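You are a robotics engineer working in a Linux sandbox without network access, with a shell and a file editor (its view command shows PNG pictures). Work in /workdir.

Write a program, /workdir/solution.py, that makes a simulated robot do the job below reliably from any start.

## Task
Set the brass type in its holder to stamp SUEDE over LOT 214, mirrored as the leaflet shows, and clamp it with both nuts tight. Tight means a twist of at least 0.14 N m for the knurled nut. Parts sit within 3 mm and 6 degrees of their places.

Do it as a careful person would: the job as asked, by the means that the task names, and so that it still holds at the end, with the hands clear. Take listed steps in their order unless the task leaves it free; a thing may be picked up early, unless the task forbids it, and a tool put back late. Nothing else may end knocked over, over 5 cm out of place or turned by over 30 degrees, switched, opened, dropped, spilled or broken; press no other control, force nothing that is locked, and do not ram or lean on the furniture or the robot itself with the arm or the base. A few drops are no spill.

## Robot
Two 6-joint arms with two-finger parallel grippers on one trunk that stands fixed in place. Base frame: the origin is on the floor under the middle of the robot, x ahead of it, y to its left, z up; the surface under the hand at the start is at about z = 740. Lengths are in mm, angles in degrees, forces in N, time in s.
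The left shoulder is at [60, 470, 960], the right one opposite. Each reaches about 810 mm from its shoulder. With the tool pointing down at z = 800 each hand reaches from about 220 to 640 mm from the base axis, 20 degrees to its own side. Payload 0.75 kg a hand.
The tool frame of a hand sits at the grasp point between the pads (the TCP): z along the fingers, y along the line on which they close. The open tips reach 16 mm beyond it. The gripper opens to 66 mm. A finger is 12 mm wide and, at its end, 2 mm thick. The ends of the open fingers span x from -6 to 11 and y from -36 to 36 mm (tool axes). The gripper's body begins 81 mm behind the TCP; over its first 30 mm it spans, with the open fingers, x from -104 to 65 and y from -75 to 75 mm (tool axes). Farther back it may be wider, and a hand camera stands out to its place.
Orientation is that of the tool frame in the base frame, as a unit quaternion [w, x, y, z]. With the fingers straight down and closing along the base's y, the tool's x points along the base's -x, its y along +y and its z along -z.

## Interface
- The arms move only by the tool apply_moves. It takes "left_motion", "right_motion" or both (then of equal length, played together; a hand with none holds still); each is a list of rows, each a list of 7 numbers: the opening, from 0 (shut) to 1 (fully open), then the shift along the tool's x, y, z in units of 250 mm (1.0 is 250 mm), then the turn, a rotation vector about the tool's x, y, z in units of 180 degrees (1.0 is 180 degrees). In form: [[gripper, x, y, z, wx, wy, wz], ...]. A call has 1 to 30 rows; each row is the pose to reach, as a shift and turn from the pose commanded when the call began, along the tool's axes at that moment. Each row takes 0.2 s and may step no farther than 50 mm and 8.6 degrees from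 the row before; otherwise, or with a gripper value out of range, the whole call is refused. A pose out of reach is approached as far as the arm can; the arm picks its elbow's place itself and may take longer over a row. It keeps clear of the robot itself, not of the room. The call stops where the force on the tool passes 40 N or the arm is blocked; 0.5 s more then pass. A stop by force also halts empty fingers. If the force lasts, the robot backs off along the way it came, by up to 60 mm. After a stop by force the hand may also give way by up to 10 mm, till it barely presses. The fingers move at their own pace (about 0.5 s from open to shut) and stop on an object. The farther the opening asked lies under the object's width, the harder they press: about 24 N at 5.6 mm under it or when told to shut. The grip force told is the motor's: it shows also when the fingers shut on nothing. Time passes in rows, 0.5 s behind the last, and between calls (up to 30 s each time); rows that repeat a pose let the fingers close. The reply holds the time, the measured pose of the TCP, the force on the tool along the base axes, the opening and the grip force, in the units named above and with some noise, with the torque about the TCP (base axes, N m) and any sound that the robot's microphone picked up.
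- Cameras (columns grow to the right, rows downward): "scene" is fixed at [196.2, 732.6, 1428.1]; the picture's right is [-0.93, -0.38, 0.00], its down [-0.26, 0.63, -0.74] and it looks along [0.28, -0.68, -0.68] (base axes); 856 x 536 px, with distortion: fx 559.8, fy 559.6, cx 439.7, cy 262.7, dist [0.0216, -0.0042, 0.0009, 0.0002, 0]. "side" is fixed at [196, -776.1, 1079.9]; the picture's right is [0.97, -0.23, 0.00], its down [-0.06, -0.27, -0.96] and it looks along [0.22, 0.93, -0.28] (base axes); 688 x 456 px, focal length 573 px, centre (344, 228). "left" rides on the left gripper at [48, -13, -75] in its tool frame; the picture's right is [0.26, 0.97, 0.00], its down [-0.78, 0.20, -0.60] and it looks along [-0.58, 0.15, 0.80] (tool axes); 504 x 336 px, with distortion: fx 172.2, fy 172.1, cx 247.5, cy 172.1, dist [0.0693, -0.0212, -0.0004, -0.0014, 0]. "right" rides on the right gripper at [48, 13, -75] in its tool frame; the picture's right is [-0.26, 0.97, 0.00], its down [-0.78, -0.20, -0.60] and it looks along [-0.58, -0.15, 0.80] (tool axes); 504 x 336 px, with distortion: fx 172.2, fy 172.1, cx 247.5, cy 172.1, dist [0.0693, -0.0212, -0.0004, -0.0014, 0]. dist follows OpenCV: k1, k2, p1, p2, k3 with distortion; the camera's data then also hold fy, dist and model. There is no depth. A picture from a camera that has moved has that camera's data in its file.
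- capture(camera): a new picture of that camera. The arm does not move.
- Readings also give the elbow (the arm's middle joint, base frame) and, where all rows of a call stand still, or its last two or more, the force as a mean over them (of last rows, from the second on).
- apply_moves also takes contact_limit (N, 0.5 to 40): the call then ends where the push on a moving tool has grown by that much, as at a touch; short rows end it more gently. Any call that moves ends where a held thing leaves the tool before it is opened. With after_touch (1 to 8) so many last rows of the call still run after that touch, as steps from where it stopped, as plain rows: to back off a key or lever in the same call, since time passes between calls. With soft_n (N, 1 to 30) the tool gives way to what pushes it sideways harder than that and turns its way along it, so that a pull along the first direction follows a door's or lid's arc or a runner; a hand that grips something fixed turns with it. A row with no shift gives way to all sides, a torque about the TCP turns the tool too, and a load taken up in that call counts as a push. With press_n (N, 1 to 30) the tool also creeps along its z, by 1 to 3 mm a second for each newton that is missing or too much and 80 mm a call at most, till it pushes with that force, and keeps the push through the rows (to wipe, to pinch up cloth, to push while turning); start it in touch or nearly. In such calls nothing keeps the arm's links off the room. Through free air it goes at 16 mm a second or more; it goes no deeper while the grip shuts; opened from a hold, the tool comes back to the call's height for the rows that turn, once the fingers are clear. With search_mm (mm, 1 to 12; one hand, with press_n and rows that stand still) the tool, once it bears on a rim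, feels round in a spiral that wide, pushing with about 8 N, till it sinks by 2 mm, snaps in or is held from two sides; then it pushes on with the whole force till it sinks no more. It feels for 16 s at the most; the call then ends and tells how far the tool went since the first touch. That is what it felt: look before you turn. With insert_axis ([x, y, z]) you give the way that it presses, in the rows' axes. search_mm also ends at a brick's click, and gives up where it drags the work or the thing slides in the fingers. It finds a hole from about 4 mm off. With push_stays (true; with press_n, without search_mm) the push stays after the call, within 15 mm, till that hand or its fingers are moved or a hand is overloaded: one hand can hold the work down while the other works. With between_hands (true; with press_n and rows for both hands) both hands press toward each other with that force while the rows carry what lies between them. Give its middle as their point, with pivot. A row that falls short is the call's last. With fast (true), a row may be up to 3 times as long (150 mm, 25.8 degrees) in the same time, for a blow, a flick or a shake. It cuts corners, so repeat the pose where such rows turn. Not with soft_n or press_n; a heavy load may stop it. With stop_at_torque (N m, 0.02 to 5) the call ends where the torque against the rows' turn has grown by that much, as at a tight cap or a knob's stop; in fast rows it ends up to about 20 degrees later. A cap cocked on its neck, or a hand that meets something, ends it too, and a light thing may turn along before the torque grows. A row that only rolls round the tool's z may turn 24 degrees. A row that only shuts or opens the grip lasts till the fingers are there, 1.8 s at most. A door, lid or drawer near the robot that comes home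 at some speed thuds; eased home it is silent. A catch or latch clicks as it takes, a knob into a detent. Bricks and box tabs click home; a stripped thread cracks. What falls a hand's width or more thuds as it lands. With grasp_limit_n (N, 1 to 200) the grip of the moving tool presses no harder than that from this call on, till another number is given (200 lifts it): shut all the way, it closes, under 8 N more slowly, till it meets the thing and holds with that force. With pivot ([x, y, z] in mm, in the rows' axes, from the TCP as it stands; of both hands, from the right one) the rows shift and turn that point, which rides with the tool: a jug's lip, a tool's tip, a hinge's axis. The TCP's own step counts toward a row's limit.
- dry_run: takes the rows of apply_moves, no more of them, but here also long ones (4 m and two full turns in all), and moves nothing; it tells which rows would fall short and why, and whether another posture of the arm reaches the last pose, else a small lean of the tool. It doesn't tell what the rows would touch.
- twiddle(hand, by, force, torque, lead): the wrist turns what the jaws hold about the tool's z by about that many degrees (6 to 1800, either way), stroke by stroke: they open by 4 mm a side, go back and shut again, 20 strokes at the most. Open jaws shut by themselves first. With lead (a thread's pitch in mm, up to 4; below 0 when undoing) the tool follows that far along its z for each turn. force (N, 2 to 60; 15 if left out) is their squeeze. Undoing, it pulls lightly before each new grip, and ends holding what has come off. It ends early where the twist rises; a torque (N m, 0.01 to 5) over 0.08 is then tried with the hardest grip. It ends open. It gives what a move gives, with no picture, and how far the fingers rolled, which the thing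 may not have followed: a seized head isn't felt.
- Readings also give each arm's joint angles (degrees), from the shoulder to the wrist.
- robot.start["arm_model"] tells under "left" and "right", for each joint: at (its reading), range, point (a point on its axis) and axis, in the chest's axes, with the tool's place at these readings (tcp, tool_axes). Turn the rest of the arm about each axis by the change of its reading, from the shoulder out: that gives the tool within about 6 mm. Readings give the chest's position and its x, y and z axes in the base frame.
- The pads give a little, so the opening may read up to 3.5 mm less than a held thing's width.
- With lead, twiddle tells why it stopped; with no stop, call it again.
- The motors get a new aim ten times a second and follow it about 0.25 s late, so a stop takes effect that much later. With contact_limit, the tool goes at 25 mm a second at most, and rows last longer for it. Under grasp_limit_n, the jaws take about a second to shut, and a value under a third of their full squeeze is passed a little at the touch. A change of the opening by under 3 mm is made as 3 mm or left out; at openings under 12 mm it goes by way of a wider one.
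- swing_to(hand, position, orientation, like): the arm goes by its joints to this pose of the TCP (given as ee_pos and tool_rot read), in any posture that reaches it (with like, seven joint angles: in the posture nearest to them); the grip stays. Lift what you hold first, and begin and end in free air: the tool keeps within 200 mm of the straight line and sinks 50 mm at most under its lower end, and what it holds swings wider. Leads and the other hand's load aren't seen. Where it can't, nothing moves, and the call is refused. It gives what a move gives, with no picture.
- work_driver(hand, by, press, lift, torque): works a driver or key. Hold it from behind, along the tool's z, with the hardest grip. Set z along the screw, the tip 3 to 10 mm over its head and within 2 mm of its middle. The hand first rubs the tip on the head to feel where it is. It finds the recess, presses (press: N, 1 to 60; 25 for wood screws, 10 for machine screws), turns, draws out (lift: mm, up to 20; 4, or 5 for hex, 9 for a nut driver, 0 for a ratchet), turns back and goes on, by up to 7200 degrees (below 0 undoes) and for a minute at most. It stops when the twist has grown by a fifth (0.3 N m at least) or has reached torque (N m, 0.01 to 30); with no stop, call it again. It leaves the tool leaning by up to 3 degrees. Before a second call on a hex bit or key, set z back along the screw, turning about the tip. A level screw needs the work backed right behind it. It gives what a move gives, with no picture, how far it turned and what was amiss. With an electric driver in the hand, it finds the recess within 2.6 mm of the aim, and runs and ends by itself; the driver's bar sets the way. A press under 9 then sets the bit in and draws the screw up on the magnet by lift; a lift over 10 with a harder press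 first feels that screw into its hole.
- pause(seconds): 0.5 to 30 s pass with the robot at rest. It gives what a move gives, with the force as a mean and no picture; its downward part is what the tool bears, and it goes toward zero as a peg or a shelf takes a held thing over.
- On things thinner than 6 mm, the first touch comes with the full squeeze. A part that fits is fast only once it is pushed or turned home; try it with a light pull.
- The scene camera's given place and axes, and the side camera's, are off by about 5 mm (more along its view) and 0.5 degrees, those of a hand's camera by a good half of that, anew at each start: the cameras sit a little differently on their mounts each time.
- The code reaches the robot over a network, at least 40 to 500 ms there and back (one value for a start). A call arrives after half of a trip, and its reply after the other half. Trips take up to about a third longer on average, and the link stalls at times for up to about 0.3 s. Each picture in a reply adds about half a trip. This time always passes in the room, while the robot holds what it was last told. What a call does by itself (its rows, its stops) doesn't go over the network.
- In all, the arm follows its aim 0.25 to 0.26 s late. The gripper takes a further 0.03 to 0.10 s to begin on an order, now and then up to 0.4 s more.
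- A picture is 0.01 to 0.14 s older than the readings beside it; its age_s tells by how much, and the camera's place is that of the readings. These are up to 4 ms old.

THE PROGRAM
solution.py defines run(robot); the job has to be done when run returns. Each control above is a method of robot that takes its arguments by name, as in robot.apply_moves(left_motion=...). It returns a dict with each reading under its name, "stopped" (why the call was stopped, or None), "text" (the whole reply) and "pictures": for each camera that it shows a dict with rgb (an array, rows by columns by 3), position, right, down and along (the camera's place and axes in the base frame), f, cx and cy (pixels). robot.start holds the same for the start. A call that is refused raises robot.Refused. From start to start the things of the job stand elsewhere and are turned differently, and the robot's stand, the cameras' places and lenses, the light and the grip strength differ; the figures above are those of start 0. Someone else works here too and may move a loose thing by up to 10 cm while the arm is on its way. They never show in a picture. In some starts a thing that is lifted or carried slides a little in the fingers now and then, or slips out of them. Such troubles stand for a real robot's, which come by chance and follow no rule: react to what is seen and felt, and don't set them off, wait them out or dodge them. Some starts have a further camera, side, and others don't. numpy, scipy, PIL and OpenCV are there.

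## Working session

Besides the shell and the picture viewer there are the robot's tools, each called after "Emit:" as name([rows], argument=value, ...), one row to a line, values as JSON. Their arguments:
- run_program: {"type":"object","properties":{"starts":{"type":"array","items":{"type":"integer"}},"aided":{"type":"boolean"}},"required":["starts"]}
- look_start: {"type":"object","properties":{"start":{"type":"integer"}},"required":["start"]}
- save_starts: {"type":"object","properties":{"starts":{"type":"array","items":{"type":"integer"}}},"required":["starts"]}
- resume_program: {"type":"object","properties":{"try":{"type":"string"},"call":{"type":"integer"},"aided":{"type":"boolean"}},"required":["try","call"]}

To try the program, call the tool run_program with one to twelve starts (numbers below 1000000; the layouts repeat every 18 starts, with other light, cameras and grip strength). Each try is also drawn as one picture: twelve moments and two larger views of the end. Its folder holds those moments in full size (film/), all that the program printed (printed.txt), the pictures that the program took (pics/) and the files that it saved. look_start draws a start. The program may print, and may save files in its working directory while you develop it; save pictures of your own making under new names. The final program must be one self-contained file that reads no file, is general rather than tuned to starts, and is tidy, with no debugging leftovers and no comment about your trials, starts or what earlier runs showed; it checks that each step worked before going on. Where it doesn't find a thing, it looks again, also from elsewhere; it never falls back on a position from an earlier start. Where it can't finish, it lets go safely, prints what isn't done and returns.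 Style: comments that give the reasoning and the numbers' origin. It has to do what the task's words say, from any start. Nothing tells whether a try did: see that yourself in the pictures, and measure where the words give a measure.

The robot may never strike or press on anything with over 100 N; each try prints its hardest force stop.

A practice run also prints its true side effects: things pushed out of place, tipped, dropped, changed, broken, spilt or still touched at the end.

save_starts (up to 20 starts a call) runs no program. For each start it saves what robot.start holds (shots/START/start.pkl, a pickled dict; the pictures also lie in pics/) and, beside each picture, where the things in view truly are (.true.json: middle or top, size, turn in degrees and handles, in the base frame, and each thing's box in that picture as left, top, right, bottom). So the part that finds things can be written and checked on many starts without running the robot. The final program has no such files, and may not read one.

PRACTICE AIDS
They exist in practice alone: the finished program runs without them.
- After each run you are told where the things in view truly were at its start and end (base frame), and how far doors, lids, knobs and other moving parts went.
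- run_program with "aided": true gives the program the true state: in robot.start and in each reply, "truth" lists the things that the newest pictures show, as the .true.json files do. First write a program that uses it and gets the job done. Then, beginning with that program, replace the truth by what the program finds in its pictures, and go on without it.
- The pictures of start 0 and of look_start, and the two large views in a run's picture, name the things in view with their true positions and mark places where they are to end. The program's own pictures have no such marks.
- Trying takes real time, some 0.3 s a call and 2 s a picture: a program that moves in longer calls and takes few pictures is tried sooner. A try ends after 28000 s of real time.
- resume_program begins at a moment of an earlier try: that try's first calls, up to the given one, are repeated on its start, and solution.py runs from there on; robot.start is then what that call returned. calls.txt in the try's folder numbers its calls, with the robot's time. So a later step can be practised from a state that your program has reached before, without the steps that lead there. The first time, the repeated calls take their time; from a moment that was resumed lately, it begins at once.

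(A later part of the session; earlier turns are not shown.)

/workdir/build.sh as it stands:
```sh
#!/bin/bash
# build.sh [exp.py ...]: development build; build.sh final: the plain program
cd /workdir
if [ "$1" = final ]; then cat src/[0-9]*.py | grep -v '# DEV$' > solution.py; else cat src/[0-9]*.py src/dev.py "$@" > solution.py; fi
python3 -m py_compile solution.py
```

```bash
cd /workdir && ./build.sh final && sed -n 1,680p solution.py
```

```text
import contextlib
import copy
import functools
import itertools
from typing import NamedTuple

import cv2
import numpy as np
from scipy import ndimage
from scipy.spatial import ConvexHull
from scipy.spatial.transform import Rotation

rad, deg, norm = np.radians, np.degrees, np.linalg.norm
X, Y, Z = np.eye(3)
DOWN = np.diag([-1.0, 1.0, -1.0])   # fingers down, closing along y
MAT_Z = 740.0                       # the mat's top defines the height of all that is measured


class Trouble(Exception):
    """A step did not work out; the caller looks again and tries another way."""


class Lost(Trouble):
    """A thing is not where it was thought to be."""

    def __init__(self, thing, why="is not where it was expected"):
        super().__init__(f"the {thing.name} {why}")
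        self.thing = thing


# ---------------------------------------------------------------- poses (4 x 4 matrices, mm)

def turn(vector):
    return cv2.Rodrigues(np.asarray(vector, float))[0]


def turn_of(R):
    return Rotation.from_matrix(R).as_rotvec()


def about(axis, degrees):
    return turn(np.asarray(axis, float) * rad(degrees))


def pose(p=(0, 0, 0), R=None):
    T = np.eye(4)
    T[:3, 3] = p
    if R is not None:
        T[:3, :3] = R
    return T


def inv(T):
    return pose(-T[:3, :3].T @ T[:3, 3], T[:3, :3].T)


def apply(T, points):
    return np.asarray(points, float) @ T[:3, :3].T + T[:3, 3]


def shifted(T, by):
    return pose(T[:3, 3] + by, T[:3, :3])


def between(A, B, share):
    R = turn(turn_of(B[:3, :3] @ A[:3, :3].T) * share) @ A[:3, :3]
    return pose(A[:3, 3] + share * (B[:3, 3] - A[:3, 3]), R)


def angle(A, B):
    """Degrees between the orientations of two poses."""
    return deg(np.arccos(np.clip((np.sum(A[:3, :3] * B[:3, :3]) - 1) / 2, -1, 1)))


def tilt(T):
    return deg(np.arccos(np.clip(T[2, 2], -1, 1)))


def yaw(T):
    return deg(np.arctan2(T[1, 0] - T[0, 1], T[0, 0] + T[1, 1]))


def unit(v):
    return v / np.maximum(norm(v, axis=-1, keepdims=True), 1e-9)


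def wrap(value, period):
    return (value + period / 2) % period - period / 2


def nearest_rotation(M):
    u, _, v = np.linalg.svd(M)
    return u @ v


# ---------------------------------------------------------------- pictures

MAT_COLOUR = np.array([0.82, 1.0, 1.23])    # the blue mat's r : g : b under neutral light


def white_balance(rgb):
    """Gains that give the mat, the one large blue thing in view, its neutral colour."""
    c = cv2.GaussianBlur(rgb, (0, 0), 1.5).reshape(-1, 3) + 1.0
    c = c[(c[:, 2] > 1.08 * c[:, 0]) & (c[:, 2] > 1.03 * c[:, 1]) & (c[:, 2] > 50)]
    if len(c) < 500:
        return np.ones(3)
    blueness = c[:, 2] / c[:, 0]
    c = c[blueness > np.percentile(blueness, 40)]
    return MAT_COLOUR / np.median(c / c[:, 1:2], axis=0)


def is_mat(rgb):
    r, g, b = cv2.split(cv2.GaussianBlur(rgb, (0, 0), 1.5) + 4)
    return (b > 1.22 * r) & (b > 1.09 * g) & (g > 1.08 * r) & (b > 35) & (b < 1.55 * g)


def ramp(value, none, full):
    return np.clip((value - none) / (full - none), 0, 1)


def colour_classes(rgb):
    """How much each pixel looks like each material (0 to 1); brightness counts from the mat's."""
    mat = is_mat(rgb)
    r, g, b = cv2.split(cv2.GaussianBlur(rgb, (0, 0), 0.6) + 6)
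    light = r + g + b
    light /= np.median(light[mat]) if mat.sum() > 500 else 330
    yellow, tint = (g - b) / g, np.ptp([r, g, b], axis=0) / g
    gold = ramp(yellow, 0.3, 0.42) * ramp(r / g, 0.85, 0.95) * ramp(r / g, 1.7, 1.5)
    black = np.maximum(ramp(light, 0.85, 0.6) * ramp(tint, 0.4, 0.25), ramp(light, 0.36, 0.24))
    classes = dict(
        mat=mat, gold=gold, red=ramp(r / g, 1.5, 1.9), blue=ramp(b / g, 1.33, 1.45),
        brass=np.maximum(gold, ramp(light, 0.9, 0.7) * ramp(b / r, 1.15, 1.0)),
        steel=np.maximum(black * ramp(yellow, 0.2, 0.1),
                         ramp(light, 1.45, 1.15) * ramp(tint, 0.28, 0.16)),     # black, or gleaming
        grey=ramp(light, 0.8, 1.1) * ramp(tint, 0.28, 0.16),
        wood=ramp(light, 0.9, 1.2) * ramp(yellow, 0.08, 0.14) * ramp(r / g, 1.03, 1.08))
    return {name: (255 * share).astype(np.uint8) for name, share in classes.items()}


def sample(image, uv):
    """The image's values at pixel positions of any shape (..., 2)."""
    flat = uv.reshape(-1, 2).astype(np.float32)
    grid = np.resize(flat, (len(flat) // 1024 + 1, 1024, 2))    # remap limits the side lengths
    out = cv2.remap(image, grid, None, cv2.INTER_LINEAR, borderMode=cv2.BORDER_REPLICATE)
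    return out.reshape(-1, *image.shape[2:])[:len(flat)].reshape(uv.shape[:-1] + image.shape[2:])


class View:
    """A colour-balanced picture with the pose T of its camera."""

    def __init__(self, picture, gains):
        self.rgb = (picture["rgb"] * gains).astype(np.float32)
        self.tone = np.sqrt(self.rgb)                               # evens out dark and bright edges
        self.classes = colour_classes(self.rgb)
        axes = np.array([picture["right"], picture["down"], picture["along"]], float).T
        self.T = pose(picture["position"], nearest_rotation(axes))
        self.f = np.array([picture["f"], picture.get("fy", picture["f"])], float)
        self.c = np.array([picture["cx"], picture["cy"]]) - 0.5     # to array indices
        self.dist = np.array(picture.get("dist", np.zeros(5)), float)
        self.clear = np.ones(self.rgb.shape[:2], np.float32)        # 0 where the fingers are

    @property
    def eye(self):
        return self.T[:3, 3]

    def pixels(self, points):
        c = (np.asarray(points, float) - self.eye) @ self.T[:3, :3]
        z = np.maximum(c[..., 2], 1e-3)
        x, y = np.clip(c[..., 0] / z, -20, 20), np.clip(c[..., 1] / z, -20, 20)
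        r2 = np.minimum(x * x + y * y, 3.4)     # the lens model folds back beyond the corners
        k1, k2, p1, p2, k3 = self.dist
        g = 1 + r2 * (k1 + r2 * (k2 + r2 * k3))
        u = x * g + 2 * p1 * x * y + p2 * (r2 + 2 * x * x)
        v = y * g + 2 * p2 * x * y + p1 * (r2 + 2 * y * y)
        return np.stack([u, v], -1) * self.f + self.c

    def rays(self, uv):
        """Directions of sight in the camera's own axes."""
        K = np.array([[self.f[0], 0, self.c[0]], [0, self.f[1], self.c[1]], [0, 0, 1]])
        xy = cv2.undistortPointsIter(np.asarray(uv, float).reshape(-1, 1, 2), K, self.dist,
                                     None, None, (cv2.TERM_CRITERIA_COUNT, 20, 0))
        return np.c_[xy[:, 0], np.ones(len(xy))]

    def sees(self, uv):
        height, width = self.clear.shape
        inside = (uv > 2).all(-1) & (uv[..., 0] < width - 3) & (uv[..., 1] < height - 3)
        return inside & (sample(self.clear, uv) > 0.99)

    def without(self, solids):
        """The same view, less what the convex solids (each given by its corners) cover."""
        hidden = np.zeros(self.clear.shape, np.uint8)
        for corners in solids:
            corners = corners[(corners - self.eye) @ self.T[:3, 2] > 4]
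            if len(corners) > 2:
                cv2.fillConvexPoly(hidden, cv2.convexHull(self.pixels(corners).astype(np.int32)), 1)
        view = copy.copy(self)
        view.clear = self.clear * (1 - cv2.dilate(hidden, np.ones((3, 3))))
        return view


def grid_ridges(view):
    """Sub-pixel points on the mat's light lines: position, normal and strength."""
    grey = np.log(view.rgb @ np.float32([0.4, 0.4, 0.2]) + 8)
    x, sigma = np.arange(-5.0, 6), 1.15
    bell = np.exp(-x * x / 2 / sigma ** 2)
    bell /= bell.sum()
    second = (x * x / sigma ** 4 - 1 / sigma ** 2) * bell
    kernels = bell, x / sigma ** 2 * bell, second - second.sum() * bell
    gx, gy, gxx, gyy, gxy = (cv2.sepFilter2D(grey, -1, kernels[i], kernels[j])
                             for i, j in ((1, 0), (0, 1), (2, 0), (0, 2), (1, 1)))
    mean, spread = (gxx + gyy) / 2, np.hypot((gxx - gyy) / 2, gxy)
    strength = np.maximum(spread - mean, 1e-6)
    keep = ndimage.minimum_filter(is_mat(view.rgb) & (view.clear > 0), 5, mode="constant")
    a = 0.5 * np.arctan2(cv2.GaussianBlur(-2 * gxy * strength * keep, (0, 0), 1.2),
                         cv2.GaussianBlur((gyy - gxx) * strength * keep, (0, 0), 1.2))
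    normal = np.stack([np.cos(a), np.sin(a)], -1)
    offset = normal * ((gx * normal[..., 0] + gy * normal[..., 1]) / strength)[..., None]
    keep &= (strength > 0.012) & (abs(offset) < 0.6).all(-1) & (abs(mean + spread) < 0.4 * strength)
    return np.argwhere(keep)[:, ::-1] + offset[keep], normal[keep], strength[keep]


def locate_on_grid(view, rough):
    """The camera's true pose from the mat's 10 mm grid, or None.

    Every fifth line is bolder, so x and y are known modulo 50 mm. With `rough`, view.T may be
    off by several degrees and 15 mm; else by about a degree and 3 mm.
    """
    uv, normal, strength = grid_ridges(view)
    if len(uv) < 400:
        return None
    R, height = view.T[:3, :3], view.eye[2] - MAT_Z
    ray = view.rays(uv)
    keep = (unit(ray) @ R[2] < -0.45) & (norm(ray[:, :2], axis=1) < 1.5)
    if keep.sum() < 400:
        return None
    uv, normal, strength, ray = uv[keep], normal[keep], strength[keep], ray[keep]
    across = view.rays(uv + normal)
    plane = unit(np.cross(ray, view.rays(uv + normal[:, ::-1] * [-1, 1])))

    # Each line lies along x or y, which gives a first orientation and tells the two apart.
    for _ in range(25 if rough else 1):
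        n = plane @ R.T
        along = (abs(n[:, 1]) < abs(n[:, 0])).astype(int)
        skew = n[np.arange(len(n)), along]
        if rough:
            J, w = np.cross(n, np.eye(3)[along]), strength ** 2 / (1 + (skew / 0.2) ** 2) ** 2
            R = turn(-np.linalg.solve((J.T * w) @ J + 1e-9 * np.eye(3), J.T @ (w * skew))) @ R
    axis, rows, straight = 1 - along, np.arange(len(uv)), abs(skew) < 0.25

    # Height and phase are the strongest 10 mm period in the patch that shows both families best.
    d = ray @ R.T
    slope, ground = d[rows, axis] / -d[:, 2], d[:, :2] / -d[:, 2:] * height
    w = straight * strength * unit(d)[:, 2] ** 2
    seeds = ground[::25]
    support = [np.exp(-((seeds[:, None] - ground[axis == a]) ** 2).sum(2) / 2450) @ w[axis == a]
               for a in (0, 1)]
    distance = norm(ground - seeds[np.argmax(np.minimum(*support))], axis=1)
    w = w * np.exp(-distance ** 2 / 3200)
    heights = height + np.linspace(-1, 1, 101) * (25 if rough else 5)
    waves = np.array([np.exp(0.2j * np.pi * np.outer(heights, slope[axis == a])) @ w[axis == a]
                      for a in (0, 1)])
    best = np.argmax(abs(waves).sum(0))
    eye = np.r_[-np.angle(waves[:, best]) * 5 / np.pi, heights[best]]

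    # Gauss-Newton on the distances to the nearest lines, growing outward from that patch.
    for radius, scale in ((40, 2), (40, 1.5), (50, 1), (65, 1), (80, 0.8), (100, 0.8), (130, 0.7),
                          (170, 0.6), (250, 0.5), (400, 0.5), (400, 0.4), (400, 0.4)):
        d, d_across = ray @ R.T, across @ R.T
        slope = d[rows, axis] / -d[:, 2]
        mm_per_px = abs(eye[2] * (d_across[rows, axis] / -d_across[:, 2] - slope)) + 1e-6
        place = eye[axis] + eye[2] * slope
        line = np.round(place / 10)
        miss = (place - 10 * line) / mm_per_px
        gradient = (np.eye(3)[axis] + slope[:, None] * Z) * eye[2] / -d[:, 2:]
        J = np.c_[axis == 0, axis == 1, slope, np.cross(d, gradient)] / mm_per_px[:, None]
        usable = straight & (mm_per_px < 2)
        w = usable * (distance < radius) * np.minimum(strength / np.median(strength), 2)
        w = w / (1 + (miss / scale) ** 2) ** 2
        H = (J.T * w) @ J + np.diag([1e-3] * 3 + [1e3] * 3)
        step = -np.linalg.solve(H, J.T @ (w * miss))
        eye, R = eye + step[:3], turn(step[3:]) @ R
    fits = usable & (abs(miss) < 0.5)
    if (fits.sum() < 400 or strength[fits].sum() < 0.8 * strength[usable].sum()
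            or 0.3 * np.sqrt(np.diag(np.linalg.inv(H))[:3]).max() > 0.3):
        return None
    if not rough:
        return pose(np.r_[view.eye[:2] + wrap(eye[:2] - view.eye[:2], 10), MAT_Z + eye[2]], R)
    for a in (0, 1):
        groups = [strength[fits & (axis == a) & (line % 5 == k)] for k in range(5)]
        bold = np.array([g.mean() if len(g) > 10 else 0 for g in groups])
        if bold.min() == 0 or bold.max() < 1.15 * np.sort(bold)[-2]:
            return None
        eye[a] -= 10 * np.argmax(bold)
    return pose(eye + MAT_Z * Z, R)



# ---------------------------------------------------------------- the hand's shape

TIP = 16.0          # the fingertips lie this far beyond the TCP
PAD_X = 3.3         # and the middle of their 11.5 mm width this far along the tool's x


def finger_points(gap, heights, across=4):
    """Points on both fingers (side, height over the tip, ...), as measured by touch and camera.

    A finger is a wedge that grows wider and thicker from its tip; its inner face leans outward.
    """
    d = np.asarray(heights, float)[:, None, None]
    x = PAD_X - 0.04 * d + np.linspace(-1, 1, across)[:, None] * (5.75 + 0.29 * d)
    y = gap / 2 + np.concatenate([0.075 * d, np.minimum(2 + 0.42 * d, 31)], -1)
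    points = np.stack(np.broadcast_arrays(x, y, TIP - d), -1).reshape(len(d), -1, 3)
    return np.array([points, points * [1, -1, 1]])


def finger_solids(tool, gap):
    slices = apply(tool, finger_points(gap, np.r_[-0.7, 4:82:4], 6))
    return [np.vstack(pair) for finger in slices for pair in zip(finger, finger[1:])]


def box_points(x0, x1, y0, y1, z0, z1, spacing=14):
    """Points on a box's lower face and up its corners."""
    x, y, z = (np.linspace(a, b, int((b - a) / spacing) + 2) for a, b in ((x0, x1), (y0, y1), (z0, z1)))
    return np.array([p for p in itertools.product(x, y, z)
                     if p[2] == z1 or (p[0] in (x0, x1) and p[1] in (y0, y1))])


# Rail, motor, camera and wrist, as the other hand's camera shows them.
PALM = np.vstack([box_points(-40, 28, -80, 80, -112, -67), box_points(-106, -38, -28, 28, -135, -81),
                  box_points(26, 65, -28, 28, -95, -60), box_points(-40, 40, -40, 40, -230, -112, 40)])
PALM_CORNERS = PALM[ConvexHull(PALM).vertices]


def hand_points(gap):
    """Points on the hand, and how much more room than the fingertips each should be given."""
    fingers = finger_points(gap, [0, 2, 4, 6, 8, 10, 12, 15, 18, 22, 27, 33, 40, 48, 58, 70]).reshape(-1, 3)
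    points = np.vstack([fingers, PALM])
    return points, np.clip((-10 - points[:, 2]) / 10, 0, 6)

# ---------------------------------------------------------------- the arm

# From arm_model: upper arm (300 mm long, cranked by 59.55), forearm, wrist to TCP.
UPPER, CRANK, FOREARM, HAND = 305.85, np.arctan2(59.55, 300), 300.0, 199.8
# Joints: heading, shoulder, elbow, forearm roll, wrist pitch, wrist roll. These limits stay
# inside the real ones, and off the stretched elbow and the straight wrist.
LOWEST, HIGHEST = rad([-150, -40, 29, -100, 14, -168]), rad([150, 67.5, 165, 100, 120, 168])
OPEN = 66.0
TRUNK_X = 180.0     # by dry_run, the robot keeps its hands ahead of x = 171 at the most
# Small turns, the smallest first.
< truncated lines 350-392 >
...el * np.cos(q3) * np.cos(q4) - steep * np.sin(q4)), 0 * q1], -1)


class Arm:
    """One arm with its camera. Poses are true ones, in the frame of the mat's grid.

    The readings differ from the truth by joint offsets, wrist sag, the camera's seat and the
    grid's phase; all are fitted to the camera poses that the grid gives.
    """

    # Unknowns and their expected sizes: 6 joint offsets, wrist sag (per N m), the camera's
    # turn and shift on its seat, the shoulder's shift against the grid.
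    SPREAD = np.r_[rad([0.7, 0.5, 0.5, 3, 3, 3, 0.1, 0.3, 0.3, 0.3]), 3.5, 3.5, 3.5, 30, 30, 1.5]
    TYPICAL = np.r_[np.zeros(6), rad(-0.2), np.zeros(9)]

    def __init__(self, robot, name):
        self.robot, self.name = robot, name
        self.side = 1.0 if name == "left" else -1.0
        start = robot.start
        model, chest = start["arm_model"][name], np.array(start["chest position"], float)
        self.shoulder = np.round(chest) + model["point"][1]
        self.gains = white_balance(start["pictures"][name]["rgb"])
        # The camera's nominal seat, as the robot's description gives it.
        right, along = [0.2561 * self.side, 0.9667, 0], [-0.5768, 0.153 * self.side, 0.8024]
        self.seat = pose([48.1, -12.8 * self.side, -74.2],
                         nearest_rotation(np.array([right, np.cross(along, right), along]).T))
        self.fit, self.sightings = self.TYPICAL.copy(), []
        self.drift = np.zeros(3)        # what the last close picture left unexplained
        self.bias = np.zeros((2, 6))    # learnt corrections of the friction band's two edges
        self.trim = np.zeros(3)         # a further shift of the aim, learnt at one place
        self.opening = OPEN
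        self.take(start)
        self.command = self.nominal(self.q - self.band(self.q).mean(0))

    # ---- kinematics and calibration

    def nominal(self, q):
        return joint_frames(self.shoulder, q)[0]

    def joint_errors(self, q):
        return self.fit[:6] + self.fit[6] * weight_torques(q) * [0, 0, 0, 1, 1, 0]

    def tool_at(self, q):
        return shifted(self.nominal(q + self.joint_errors(q)), self.fit[13:] + self.drift)

    @property
    def tool(self):
        return self.tool_at(self.q)

    @property
    def camera(self):
        """The camera's true pose in the tool frame."""
        return pose(self.seat[:3, 3] + self.fit[10:13], turn(self.fit[7:10]) @ self.seat[:3, :3])

    def joints_for(self, T):
        q = solve_joints(self.shoulder + self.fit[13:] + self.drift, T)
        return q - self.joint_errors(q)

    def slack(self, T):
        """Degrees left to the nearest joint limit at tool poses T; negative if out of reach.

        The trunk is a limit too; 3 mm from it count as a degree.
        """
        q = self.joints_for(T)
        ahead = (T[..., 0, :3] @ PALM_CORNERS.T).min(-1) + T[..., 0, 3] - self.fit[13] - TRUNK_X
        return np.nan_to_num(np.minimum(deg(np.minimum(q - LOWEST, HIGHEST - q).min(-1)), ahead / 3), nan=-99)

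    def calibrate(self):
        """Robust least squares over the sightings, to about 0.3 mm and 0.1 degrees each."""
        self.drift = np.zeros(3)
        precision = np.r_[np.full(3, 1 / 0.3), np.full(3, 1 / rad(0.1))]
        for scale in (1e3, 10, 4, 3) if len(self.sightings) < 12 else (3,):
            H, g = np.diag(self.SPREAD ** -2), (self.TYPICAL - self.fit) / self.SPREAD ** 2
            for q, seen in self.sightings:
                T, axes, points = joint_frames(self.shoulder + self.fit[13:], q + self.joint_errors(q))
                C, J = T @ self.camera, np.zeros((6, 16))
                J[:, :6] = np.c_[np.cross(axes, C[:3, 3] - points), axes].T
                J[:, 6] = J[:, 3:5] @ weight_torques(q)[3:5]
                J[3:, 7:10] = J[:3, 10:13] = T[:3, :3]
                J[:3, 13:] = np.eye(3)
                miss = np.r_[wrap(seen[:3, 3] - C[:3, 3], 50), turn_of(seen[:3, :3] @ C[:3, :3].T)]
                J, miss = J * precision[:, None], miss * precision
                w = 1 / (1 + miss @ miss / 6 / scale ** 2)
                H, g = H + w * J.T @ J, g + w * J.T @ miss
            self.fit = self.fit + np.linalg.solve(H, g)

    def look(self):
        """Takes a picture, locates it on the grid if it can, and learns from that."""
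        view = View(self.robot.capture(camera=self.name)["pictures"][self.name], self.gains)
        self.q = solve_joints(self.shoulder, view.T @ inv(self.seat))
        view.q, view.arm = self.q, self
        view.T = self.tool @ self.camera
        view = view.without(finger_solids(self.tool, self.gap))
        rough = len(self.sightings) < 6
        view.located = locate_on_grid(view, rough)
        if view.located is not None:
            self.sightings.append((self.q, view.located))
            while len(self.sightings) > 40:     # the fit needs varied postures: thin out the most alike
                qs = np.array([q for q, _ in self.sightings])
                del self.sightings[(norm(qs[:, None] - qs, axis=-1) + 99 * np.tri(len(qs))).min(1).argmin()]
            self.calibrate()
        self.place(view)
        self.drift = self.drift + (view.T @ inv(self.camera) - self.tool)[:3, 3]
        return view

    def place(self, view):
        """Gives the view its best known pose."""
        view.T = self.tool_at(view.q) @ self.camera
        if view.located is not None:
            view.T = pose(view.eye + wrap(view.located[:3, 3] - view.eye, 50), view.located[:3, :3])

    # ---- readings

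    def take(self, reply):
        """Joint angles come in steps of 0.1 degrees; the finer TCP reading sharpens them."""
        self.reply = reply
        self.gap = reply[self.name + "_finger_gap"]
        q = rad(np.delete(reply[self.name + "_joint angles"], 2)) * np.where(
            [1, 0, 0, 1, 0, 1], -self.side, 1)
        T, axes, points = joint_frames(self.shoulder, q)
        w, x, y, z = reply[self.name + "_tool_rot"]
        miss = np.r_[reply[self.name + "_ee_pos"] - T[:3, 3],
                     turn_of(Rotation.from_quat([x, y, z, w]).as_matrix() @ T[:3, :3].T)]
        precision = np.r_[np.full(3, rad(0.04) / 0.05), np.ones(3)]
        J = np.c_[np.cross(axes, T[:3, 3] - points), axes].T * precision[:, None]
        self.q = q + np.linalg.solve(J.T @ J + np.eye(6), J.T @ (miss * precision))

    # ---- motion

    def band(self, q):
        """Where each joint rests against its aim after rising and after falling.

        Friction and sag both grow with the load; the figures (degrees, and degrees per N m)
        are a line fit to the readings after free moves.
        """
        load = weight_torques(q)
        return self.bias + rad([[-0.17, -0.51, -0.57, -0.11, -0.17, -0.2]
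                                + load * [0, 0.11, 0.18, 0.65, 0.4, 0],
                                [0.15, 0.51, 0.36, 0.14, 0.2, 0.14]
                                + load * [0, 0.28, 0.11, 0.65, 0.4, 0]])

    def aim_for(self, q, way):
        """The command that brings the joints to q, `way` being +1, -1 or 0 (at ease) for each."""
        low, high = self.band(q)
        return shifted(self.nominal(q - (low + high) / 2 + way * (high - low) / 2), self.trim)

    def send(self, commands, opening=None, hold=0, turning=8.2, touching=False, **options):
        """Plays commanded poses as rows, splitting those that step too far.

        Friction alone reads as up to 35 N in a stretched arm. So where a touch is expected, a stop on
        force, on torque or at a joint's end is no fault; the caller judges by where the tool has got to.
        """
        if opening is not None:
            self.opening = float(np.clip(opening, 0, OPEN))
        rows, last = [], self.command
        for T in commands:
            parts = int(max(norm(T[:3, 3] - last[:3, 3]) / 48, angle(T, last) / turning)) + 1
            rows += [between(last, T, (k + 1) / parts) for k in range(parts)]
            last = T
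        rows += [last] * hold
        for first in range(0, len(rows), 30):
            steps = [inv(self.command) @ T for T in rows[first:first + 30]]
            motion = np.round([[self.opening / OPEN, *T[:3, 3] / 250, *turn_of(T[:3, :3]) / np.pi]
                               for T in steps], 4)
            self.take(self.robot.apply_moves(**{self.name + "_motion": motion.tolist()}, **options))
            self.command = self.command @ pose(motion[-1, 1:4] * 250, turn(motion[-1, 4:] * np.pi))
            stopped = self.reply["stopped"]
            if stopped or "out of reach" in self.reply["text"]:
                # The robot has changed the command to the pose that holds the arm where it is.
                # After a stop, that lies about three quarters of the sag over the reading.
                self.command = between(self.nominal(self.q), self.aim_for(self.q, 0), 0.75 if stopped else 1)
                if touching and (not stopped or "force" in stopped or "torque" in stopped):
                    return
                raise Trouble(f"the {self.name} arm was stopped: {stopped or 'out of reach'}")

    def follow(self, path, opening=None, ease=True, learning=0.35, **options):
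        """Goes through joint positions, one a row, leading each joint by its friction.

        With `ease` the aim ends in the middle of the friction band, where nothing creeps, but
        that last step jolts a stretched arm by millimetres. The band is corrected by a share
        (`learning`) of the miss; 0 suits moves into contact.
        """
        if learning:
            self.trim = np.zeros(3)
        path = np.vstack([self.q, path])
        if np.isnan(path).any():
            raise Trouble("a straight move leaves the arm's reach")
        ways = np.clip(np.diff(path, axis=0) / rad(0.04), -1, 1)
        commands = [self.aim_for(q, way) for q, way in zip(path, [ways[0], *ways])]
        if ease:
            commands += [commands[-1], commands[-1], self.aim_for(path[-1], 0)]
        self.send(commands, opening, touching=not learning, **options)
        miss = self.q - path[-1]
        if learning and abs(miss).max() > rad(3):       # free moves end within a degree
            raise Trouble(f"the {self.name} arm did not get where it was sent")
        last_run = (np.diff(path, axis=0)[::-1] * np.cumprod(ways[::-1] * ways[-1] > 0, axis=0)).sum(0)
        way = ways[-1] * (abs(last_run) > rad(0.25))
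        self.bias += learning * miss.clip(-rad(1), rad(1)) * abs(way) * np.where([way > 0, way < 0], 1, 0.55)

    def swing_path(self, start, end):
        """A straight line in joint space, at up to 35 mm and 7 degrees a row."""
        way = norm((self.tool_at(start) - self.tool_at(end))[:3, 3])
        rows = int(max(way / 35, deg(abs(end - start)).max() / 7)) + 1
        return start + np.outer(np.r_[np.arange(1, rows) / rows, 1 - 0.2 / rows, 1], end - start)

    def line_path(self, start, end, step):
        """A straight line between tool poses, at `step` mm a row; NaN where out of reach."""
        rows = int(max(norm((end - start)[:3, 3]) / step, angle(start, end) / 5)) + 1
        return self.joints_for(np.array([between(start, end, (k + 1) / rows) for k in range(rows)]))

    def swing(self, q, opening=None, **options):
        self.follow(self.swing_path(self.q, q), opening, **options)

    def line(self, T, opening=None, step=12.0, **options):
        self.follow(self.line_path(self.tool, T, step), opening, **options)

    def nudge(self, T, step=2.0):
        """A short, slow line that may end in contact."""
        self.line(T, step=step, ease=False, learning=0)

    def approach(self, T, back, learning=0, **options):
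        """Comes to T in a straight line from T shifted by `back`, with every joint moving.

        A joint that stands still is anywhere in its friction band, but one that moves is at the
        band's edge. So the tool also turns by a degree or two about the TCP on its way.
        """
        starts = np.tile(shifted(T, back), (len(TWISTS), 1, 1))
        starts[:, :3, :3] = TWISTS @ T[:3, :3]
        runs = deg(self.joints_for(T) - self.joints_for(starts))
        start = starts[np.argmax(np.nan_to_num(abs(runs) / [0.4, 0.5, 0.8, 0.8, 0.8, 0.8]).min(1).clip(0, 1))]
        shares = np.r_[0, np.linspace(0, 1, 5 + int(norm(back) / 10))]
        self.follow(np.vstack([self.line_path(self.tool, start, 12),
                               self.joints_for(np.array([between(start, T, s) for s in shares]))]),
                    ease=False, learning=learning, **options)

    def settle(self, T, back, sideways, height, against=0 * Z, **options):
        """Repeats a short approach, which scatters by about 0.7 mm, until the TCP is close to T's.

        The aim is trimmed by the mean miss. A miss along `against` is meant, and doesn't count.
        """
        for tries in range(14):
            self.approach(T, back, **options)
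            miss = (self.tool - T)[:3, 3]
            miss -= against * (miss @ against)
            allowance = 1 + 0.2 * max(tries - 3, 0)
            if norm(miss[:2]) < sideways * allowance and abs(miss[2]) < height * allowance:
                return
            if norm(miss) > 9:
                break
            self.trim = (self.trim - miss / (tries + 1.7)).clip(-5, 5)
        raise Trouble(f"the {self.name} arm does not get to its place")

    def grip(self, opening):
        for _ in range(3):              # a stop on force halts the fingers too
            self.send([], opening, hold=4, touching=True)
            if not self.reply["stopped"]:
                return
        raise Trouble(f"the {self.name} hand is jammed")

    def spin(self, degrees, **options):
        """Rolls the wrist alone, so that the tool's axis stays where it is. Returns how far."""
        start, parts = self.q[5], int(abs(degrees) / 160) + 1
        for _ in range(parts):
            self.send([self.command @ pose(R=about(Z, degrees / parts))], turning=22, **options)
            if self.reply["stopped"]:
                return deg(self.q[5] - start)
        return degrees

    @property
    def twist(self):
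        """The torque (N m) against a forward spin. It is the roll motor's alone, so only that
        joint's friction is in it: 0.03 on average, scattering by 0.045 from move to move."""
        return -np.dot(self.reply[self.name + "_moment"], self.nominal(self.q)[:3, 2])

    def resync(self):
        """In free air: an absolute move, after which the commanded pose is known again."""
        self.trim = np.zeros(3)
        T = self.aim_for(self.q, 0)
        x, y, z, w = Rotation.from_matrix(T[:3, :3]).as_quat().tolist()
        self.take(self.robot.swing_to(hand=self.name, position=T[:3, 3].tolist(),
                                      orientation=[w, x, y, z],
                                      like=self.reply[self.name + "_joint angles"]))
        self.command = T



# ---------------------------------------------------------------- shapes

def outline_marks(outline, z, spacing):
```

```bash
cd /workdir && sed -n 346,396p solution.py
```

```text
LOWEST, HIGHEST = rad([-150, -40, 29, -100, 14, -168]), rad([150, 67.5, 165, 100, 120, 168])
OPEN = 66.0
TRUNK_X = 180.0     # by dry_run, the robot keeps its hands ahead of x = 171 at the most
# Small turns, the smallest first.
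TWISTS = np.array([turn(v) for v in sorted(rad(list(itertools.product(np.arange(-3, 4) * 0.6, repeat=3))), key=norm)])


def joint_frames(shoulder, q):
    """Tool pose, and each joint's axis and a point on it."""
    heading = turn(Z * q[0])
    elbow = shoulder + heading @ [np.sin(q[1] + CRANK), 0, np.cos(q[1] + CRANK)] * UPPER
    fore = heading @ turn(Y * (q[1] + q[2] - np.pi / 2))
    wrist = elbow + fore[:, 0] * FOREARM
    hand = fore @ turn(X * q[3]) @ turn(Y * q[4])
    R = (hand @ turn(X * q[5]))[:, ::-1] * [-1, 1, 1]
    axes = np.array([Z, heading[:, 1], heading[:, 1], fore[:, 0], hand[:, 1], hand[:, 0]])
    points = np.array([shoulder, shoulder, elbow, wrist, wrist, wrist])
    return pose(wrist + hand[:, 0] * HAND, R), axes, points


def solve_joints(shoulder, T):
    """Elbow-up joint angles for tool poses (..., 4, 4); NaN where out of reach."""
    R = T[..., :3, :3]
    wrist = T[..., :3, 3] - R[..., 2] * HAND - shoulder
    out, span = norm(wrist[..., :2], axis=-1), norm(wrist, axis=-1)
    cosine = (UPPER ** 2 + span ** 2 - FOREARM ** 2) / (2 * UPPER * span)
    upper = np.arctan2(out, wrist[..., 2]) - np.arccos(np.where(cosine < 1, cosine, np.nan))
    fore = np.arctan2(out - UPPER * np.sin(upper), wrist[..., 2] - UPPER * np.cos(upper))
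    heading = np.arctan2(wrist[..., 1], wrist[..., 0])
    c, s = np.cos(heading), np.sin(heading)
    ahead = np.stack([c * np.sin(fore), s * np.sin(fore), np.cos(fore)], -1)
    side = np.stack([-s, c, 0 * c], -1)
    M = np.stack([ahead, side, np.cross(ahead, side)], -2) @ R
    return np.stack([heading, upper - CRANK, fore - upper + CRANK,
                     np.arctan2(M[..., 1, 2], -M[..., 2, 2]), np.arccos(M[..., 0, 2].clip(-1, 1)),
                     np.arctan2(M[..., 0, 1], -M[..., 0, 0])], -1)


def weight_torques(q):
    """Rough gravity torque on each joint (N m), for links of 0.8, 0.7 and 0.9 kg."""
    q1, q2, q3, q4 = (q[..., j] for j in range(1, 5))
    level, steep = np.sin(q1 + q2), -np.cos(q1 + q2)
    hand = 0.79 * (level * np.cos(q4) - steep * np.cos(q3) * np.sin(q4))
    elbow = 3.68 * level + hand
    return np.stack([0 * q1, 6.0 * np.sin(q1 + CRANK) + elbow, elbow,
                     -0.79 * level * np.sin(q3) * np.sin(q4),
                     0.79 * (level * np.cos(q3) * np.cos(q4) - steep * np.sin(q4)), 0 * q1], -1)


class Arm:
    """One arm with its camera. Poses are true ones, in the frame of the mat's grid.
```

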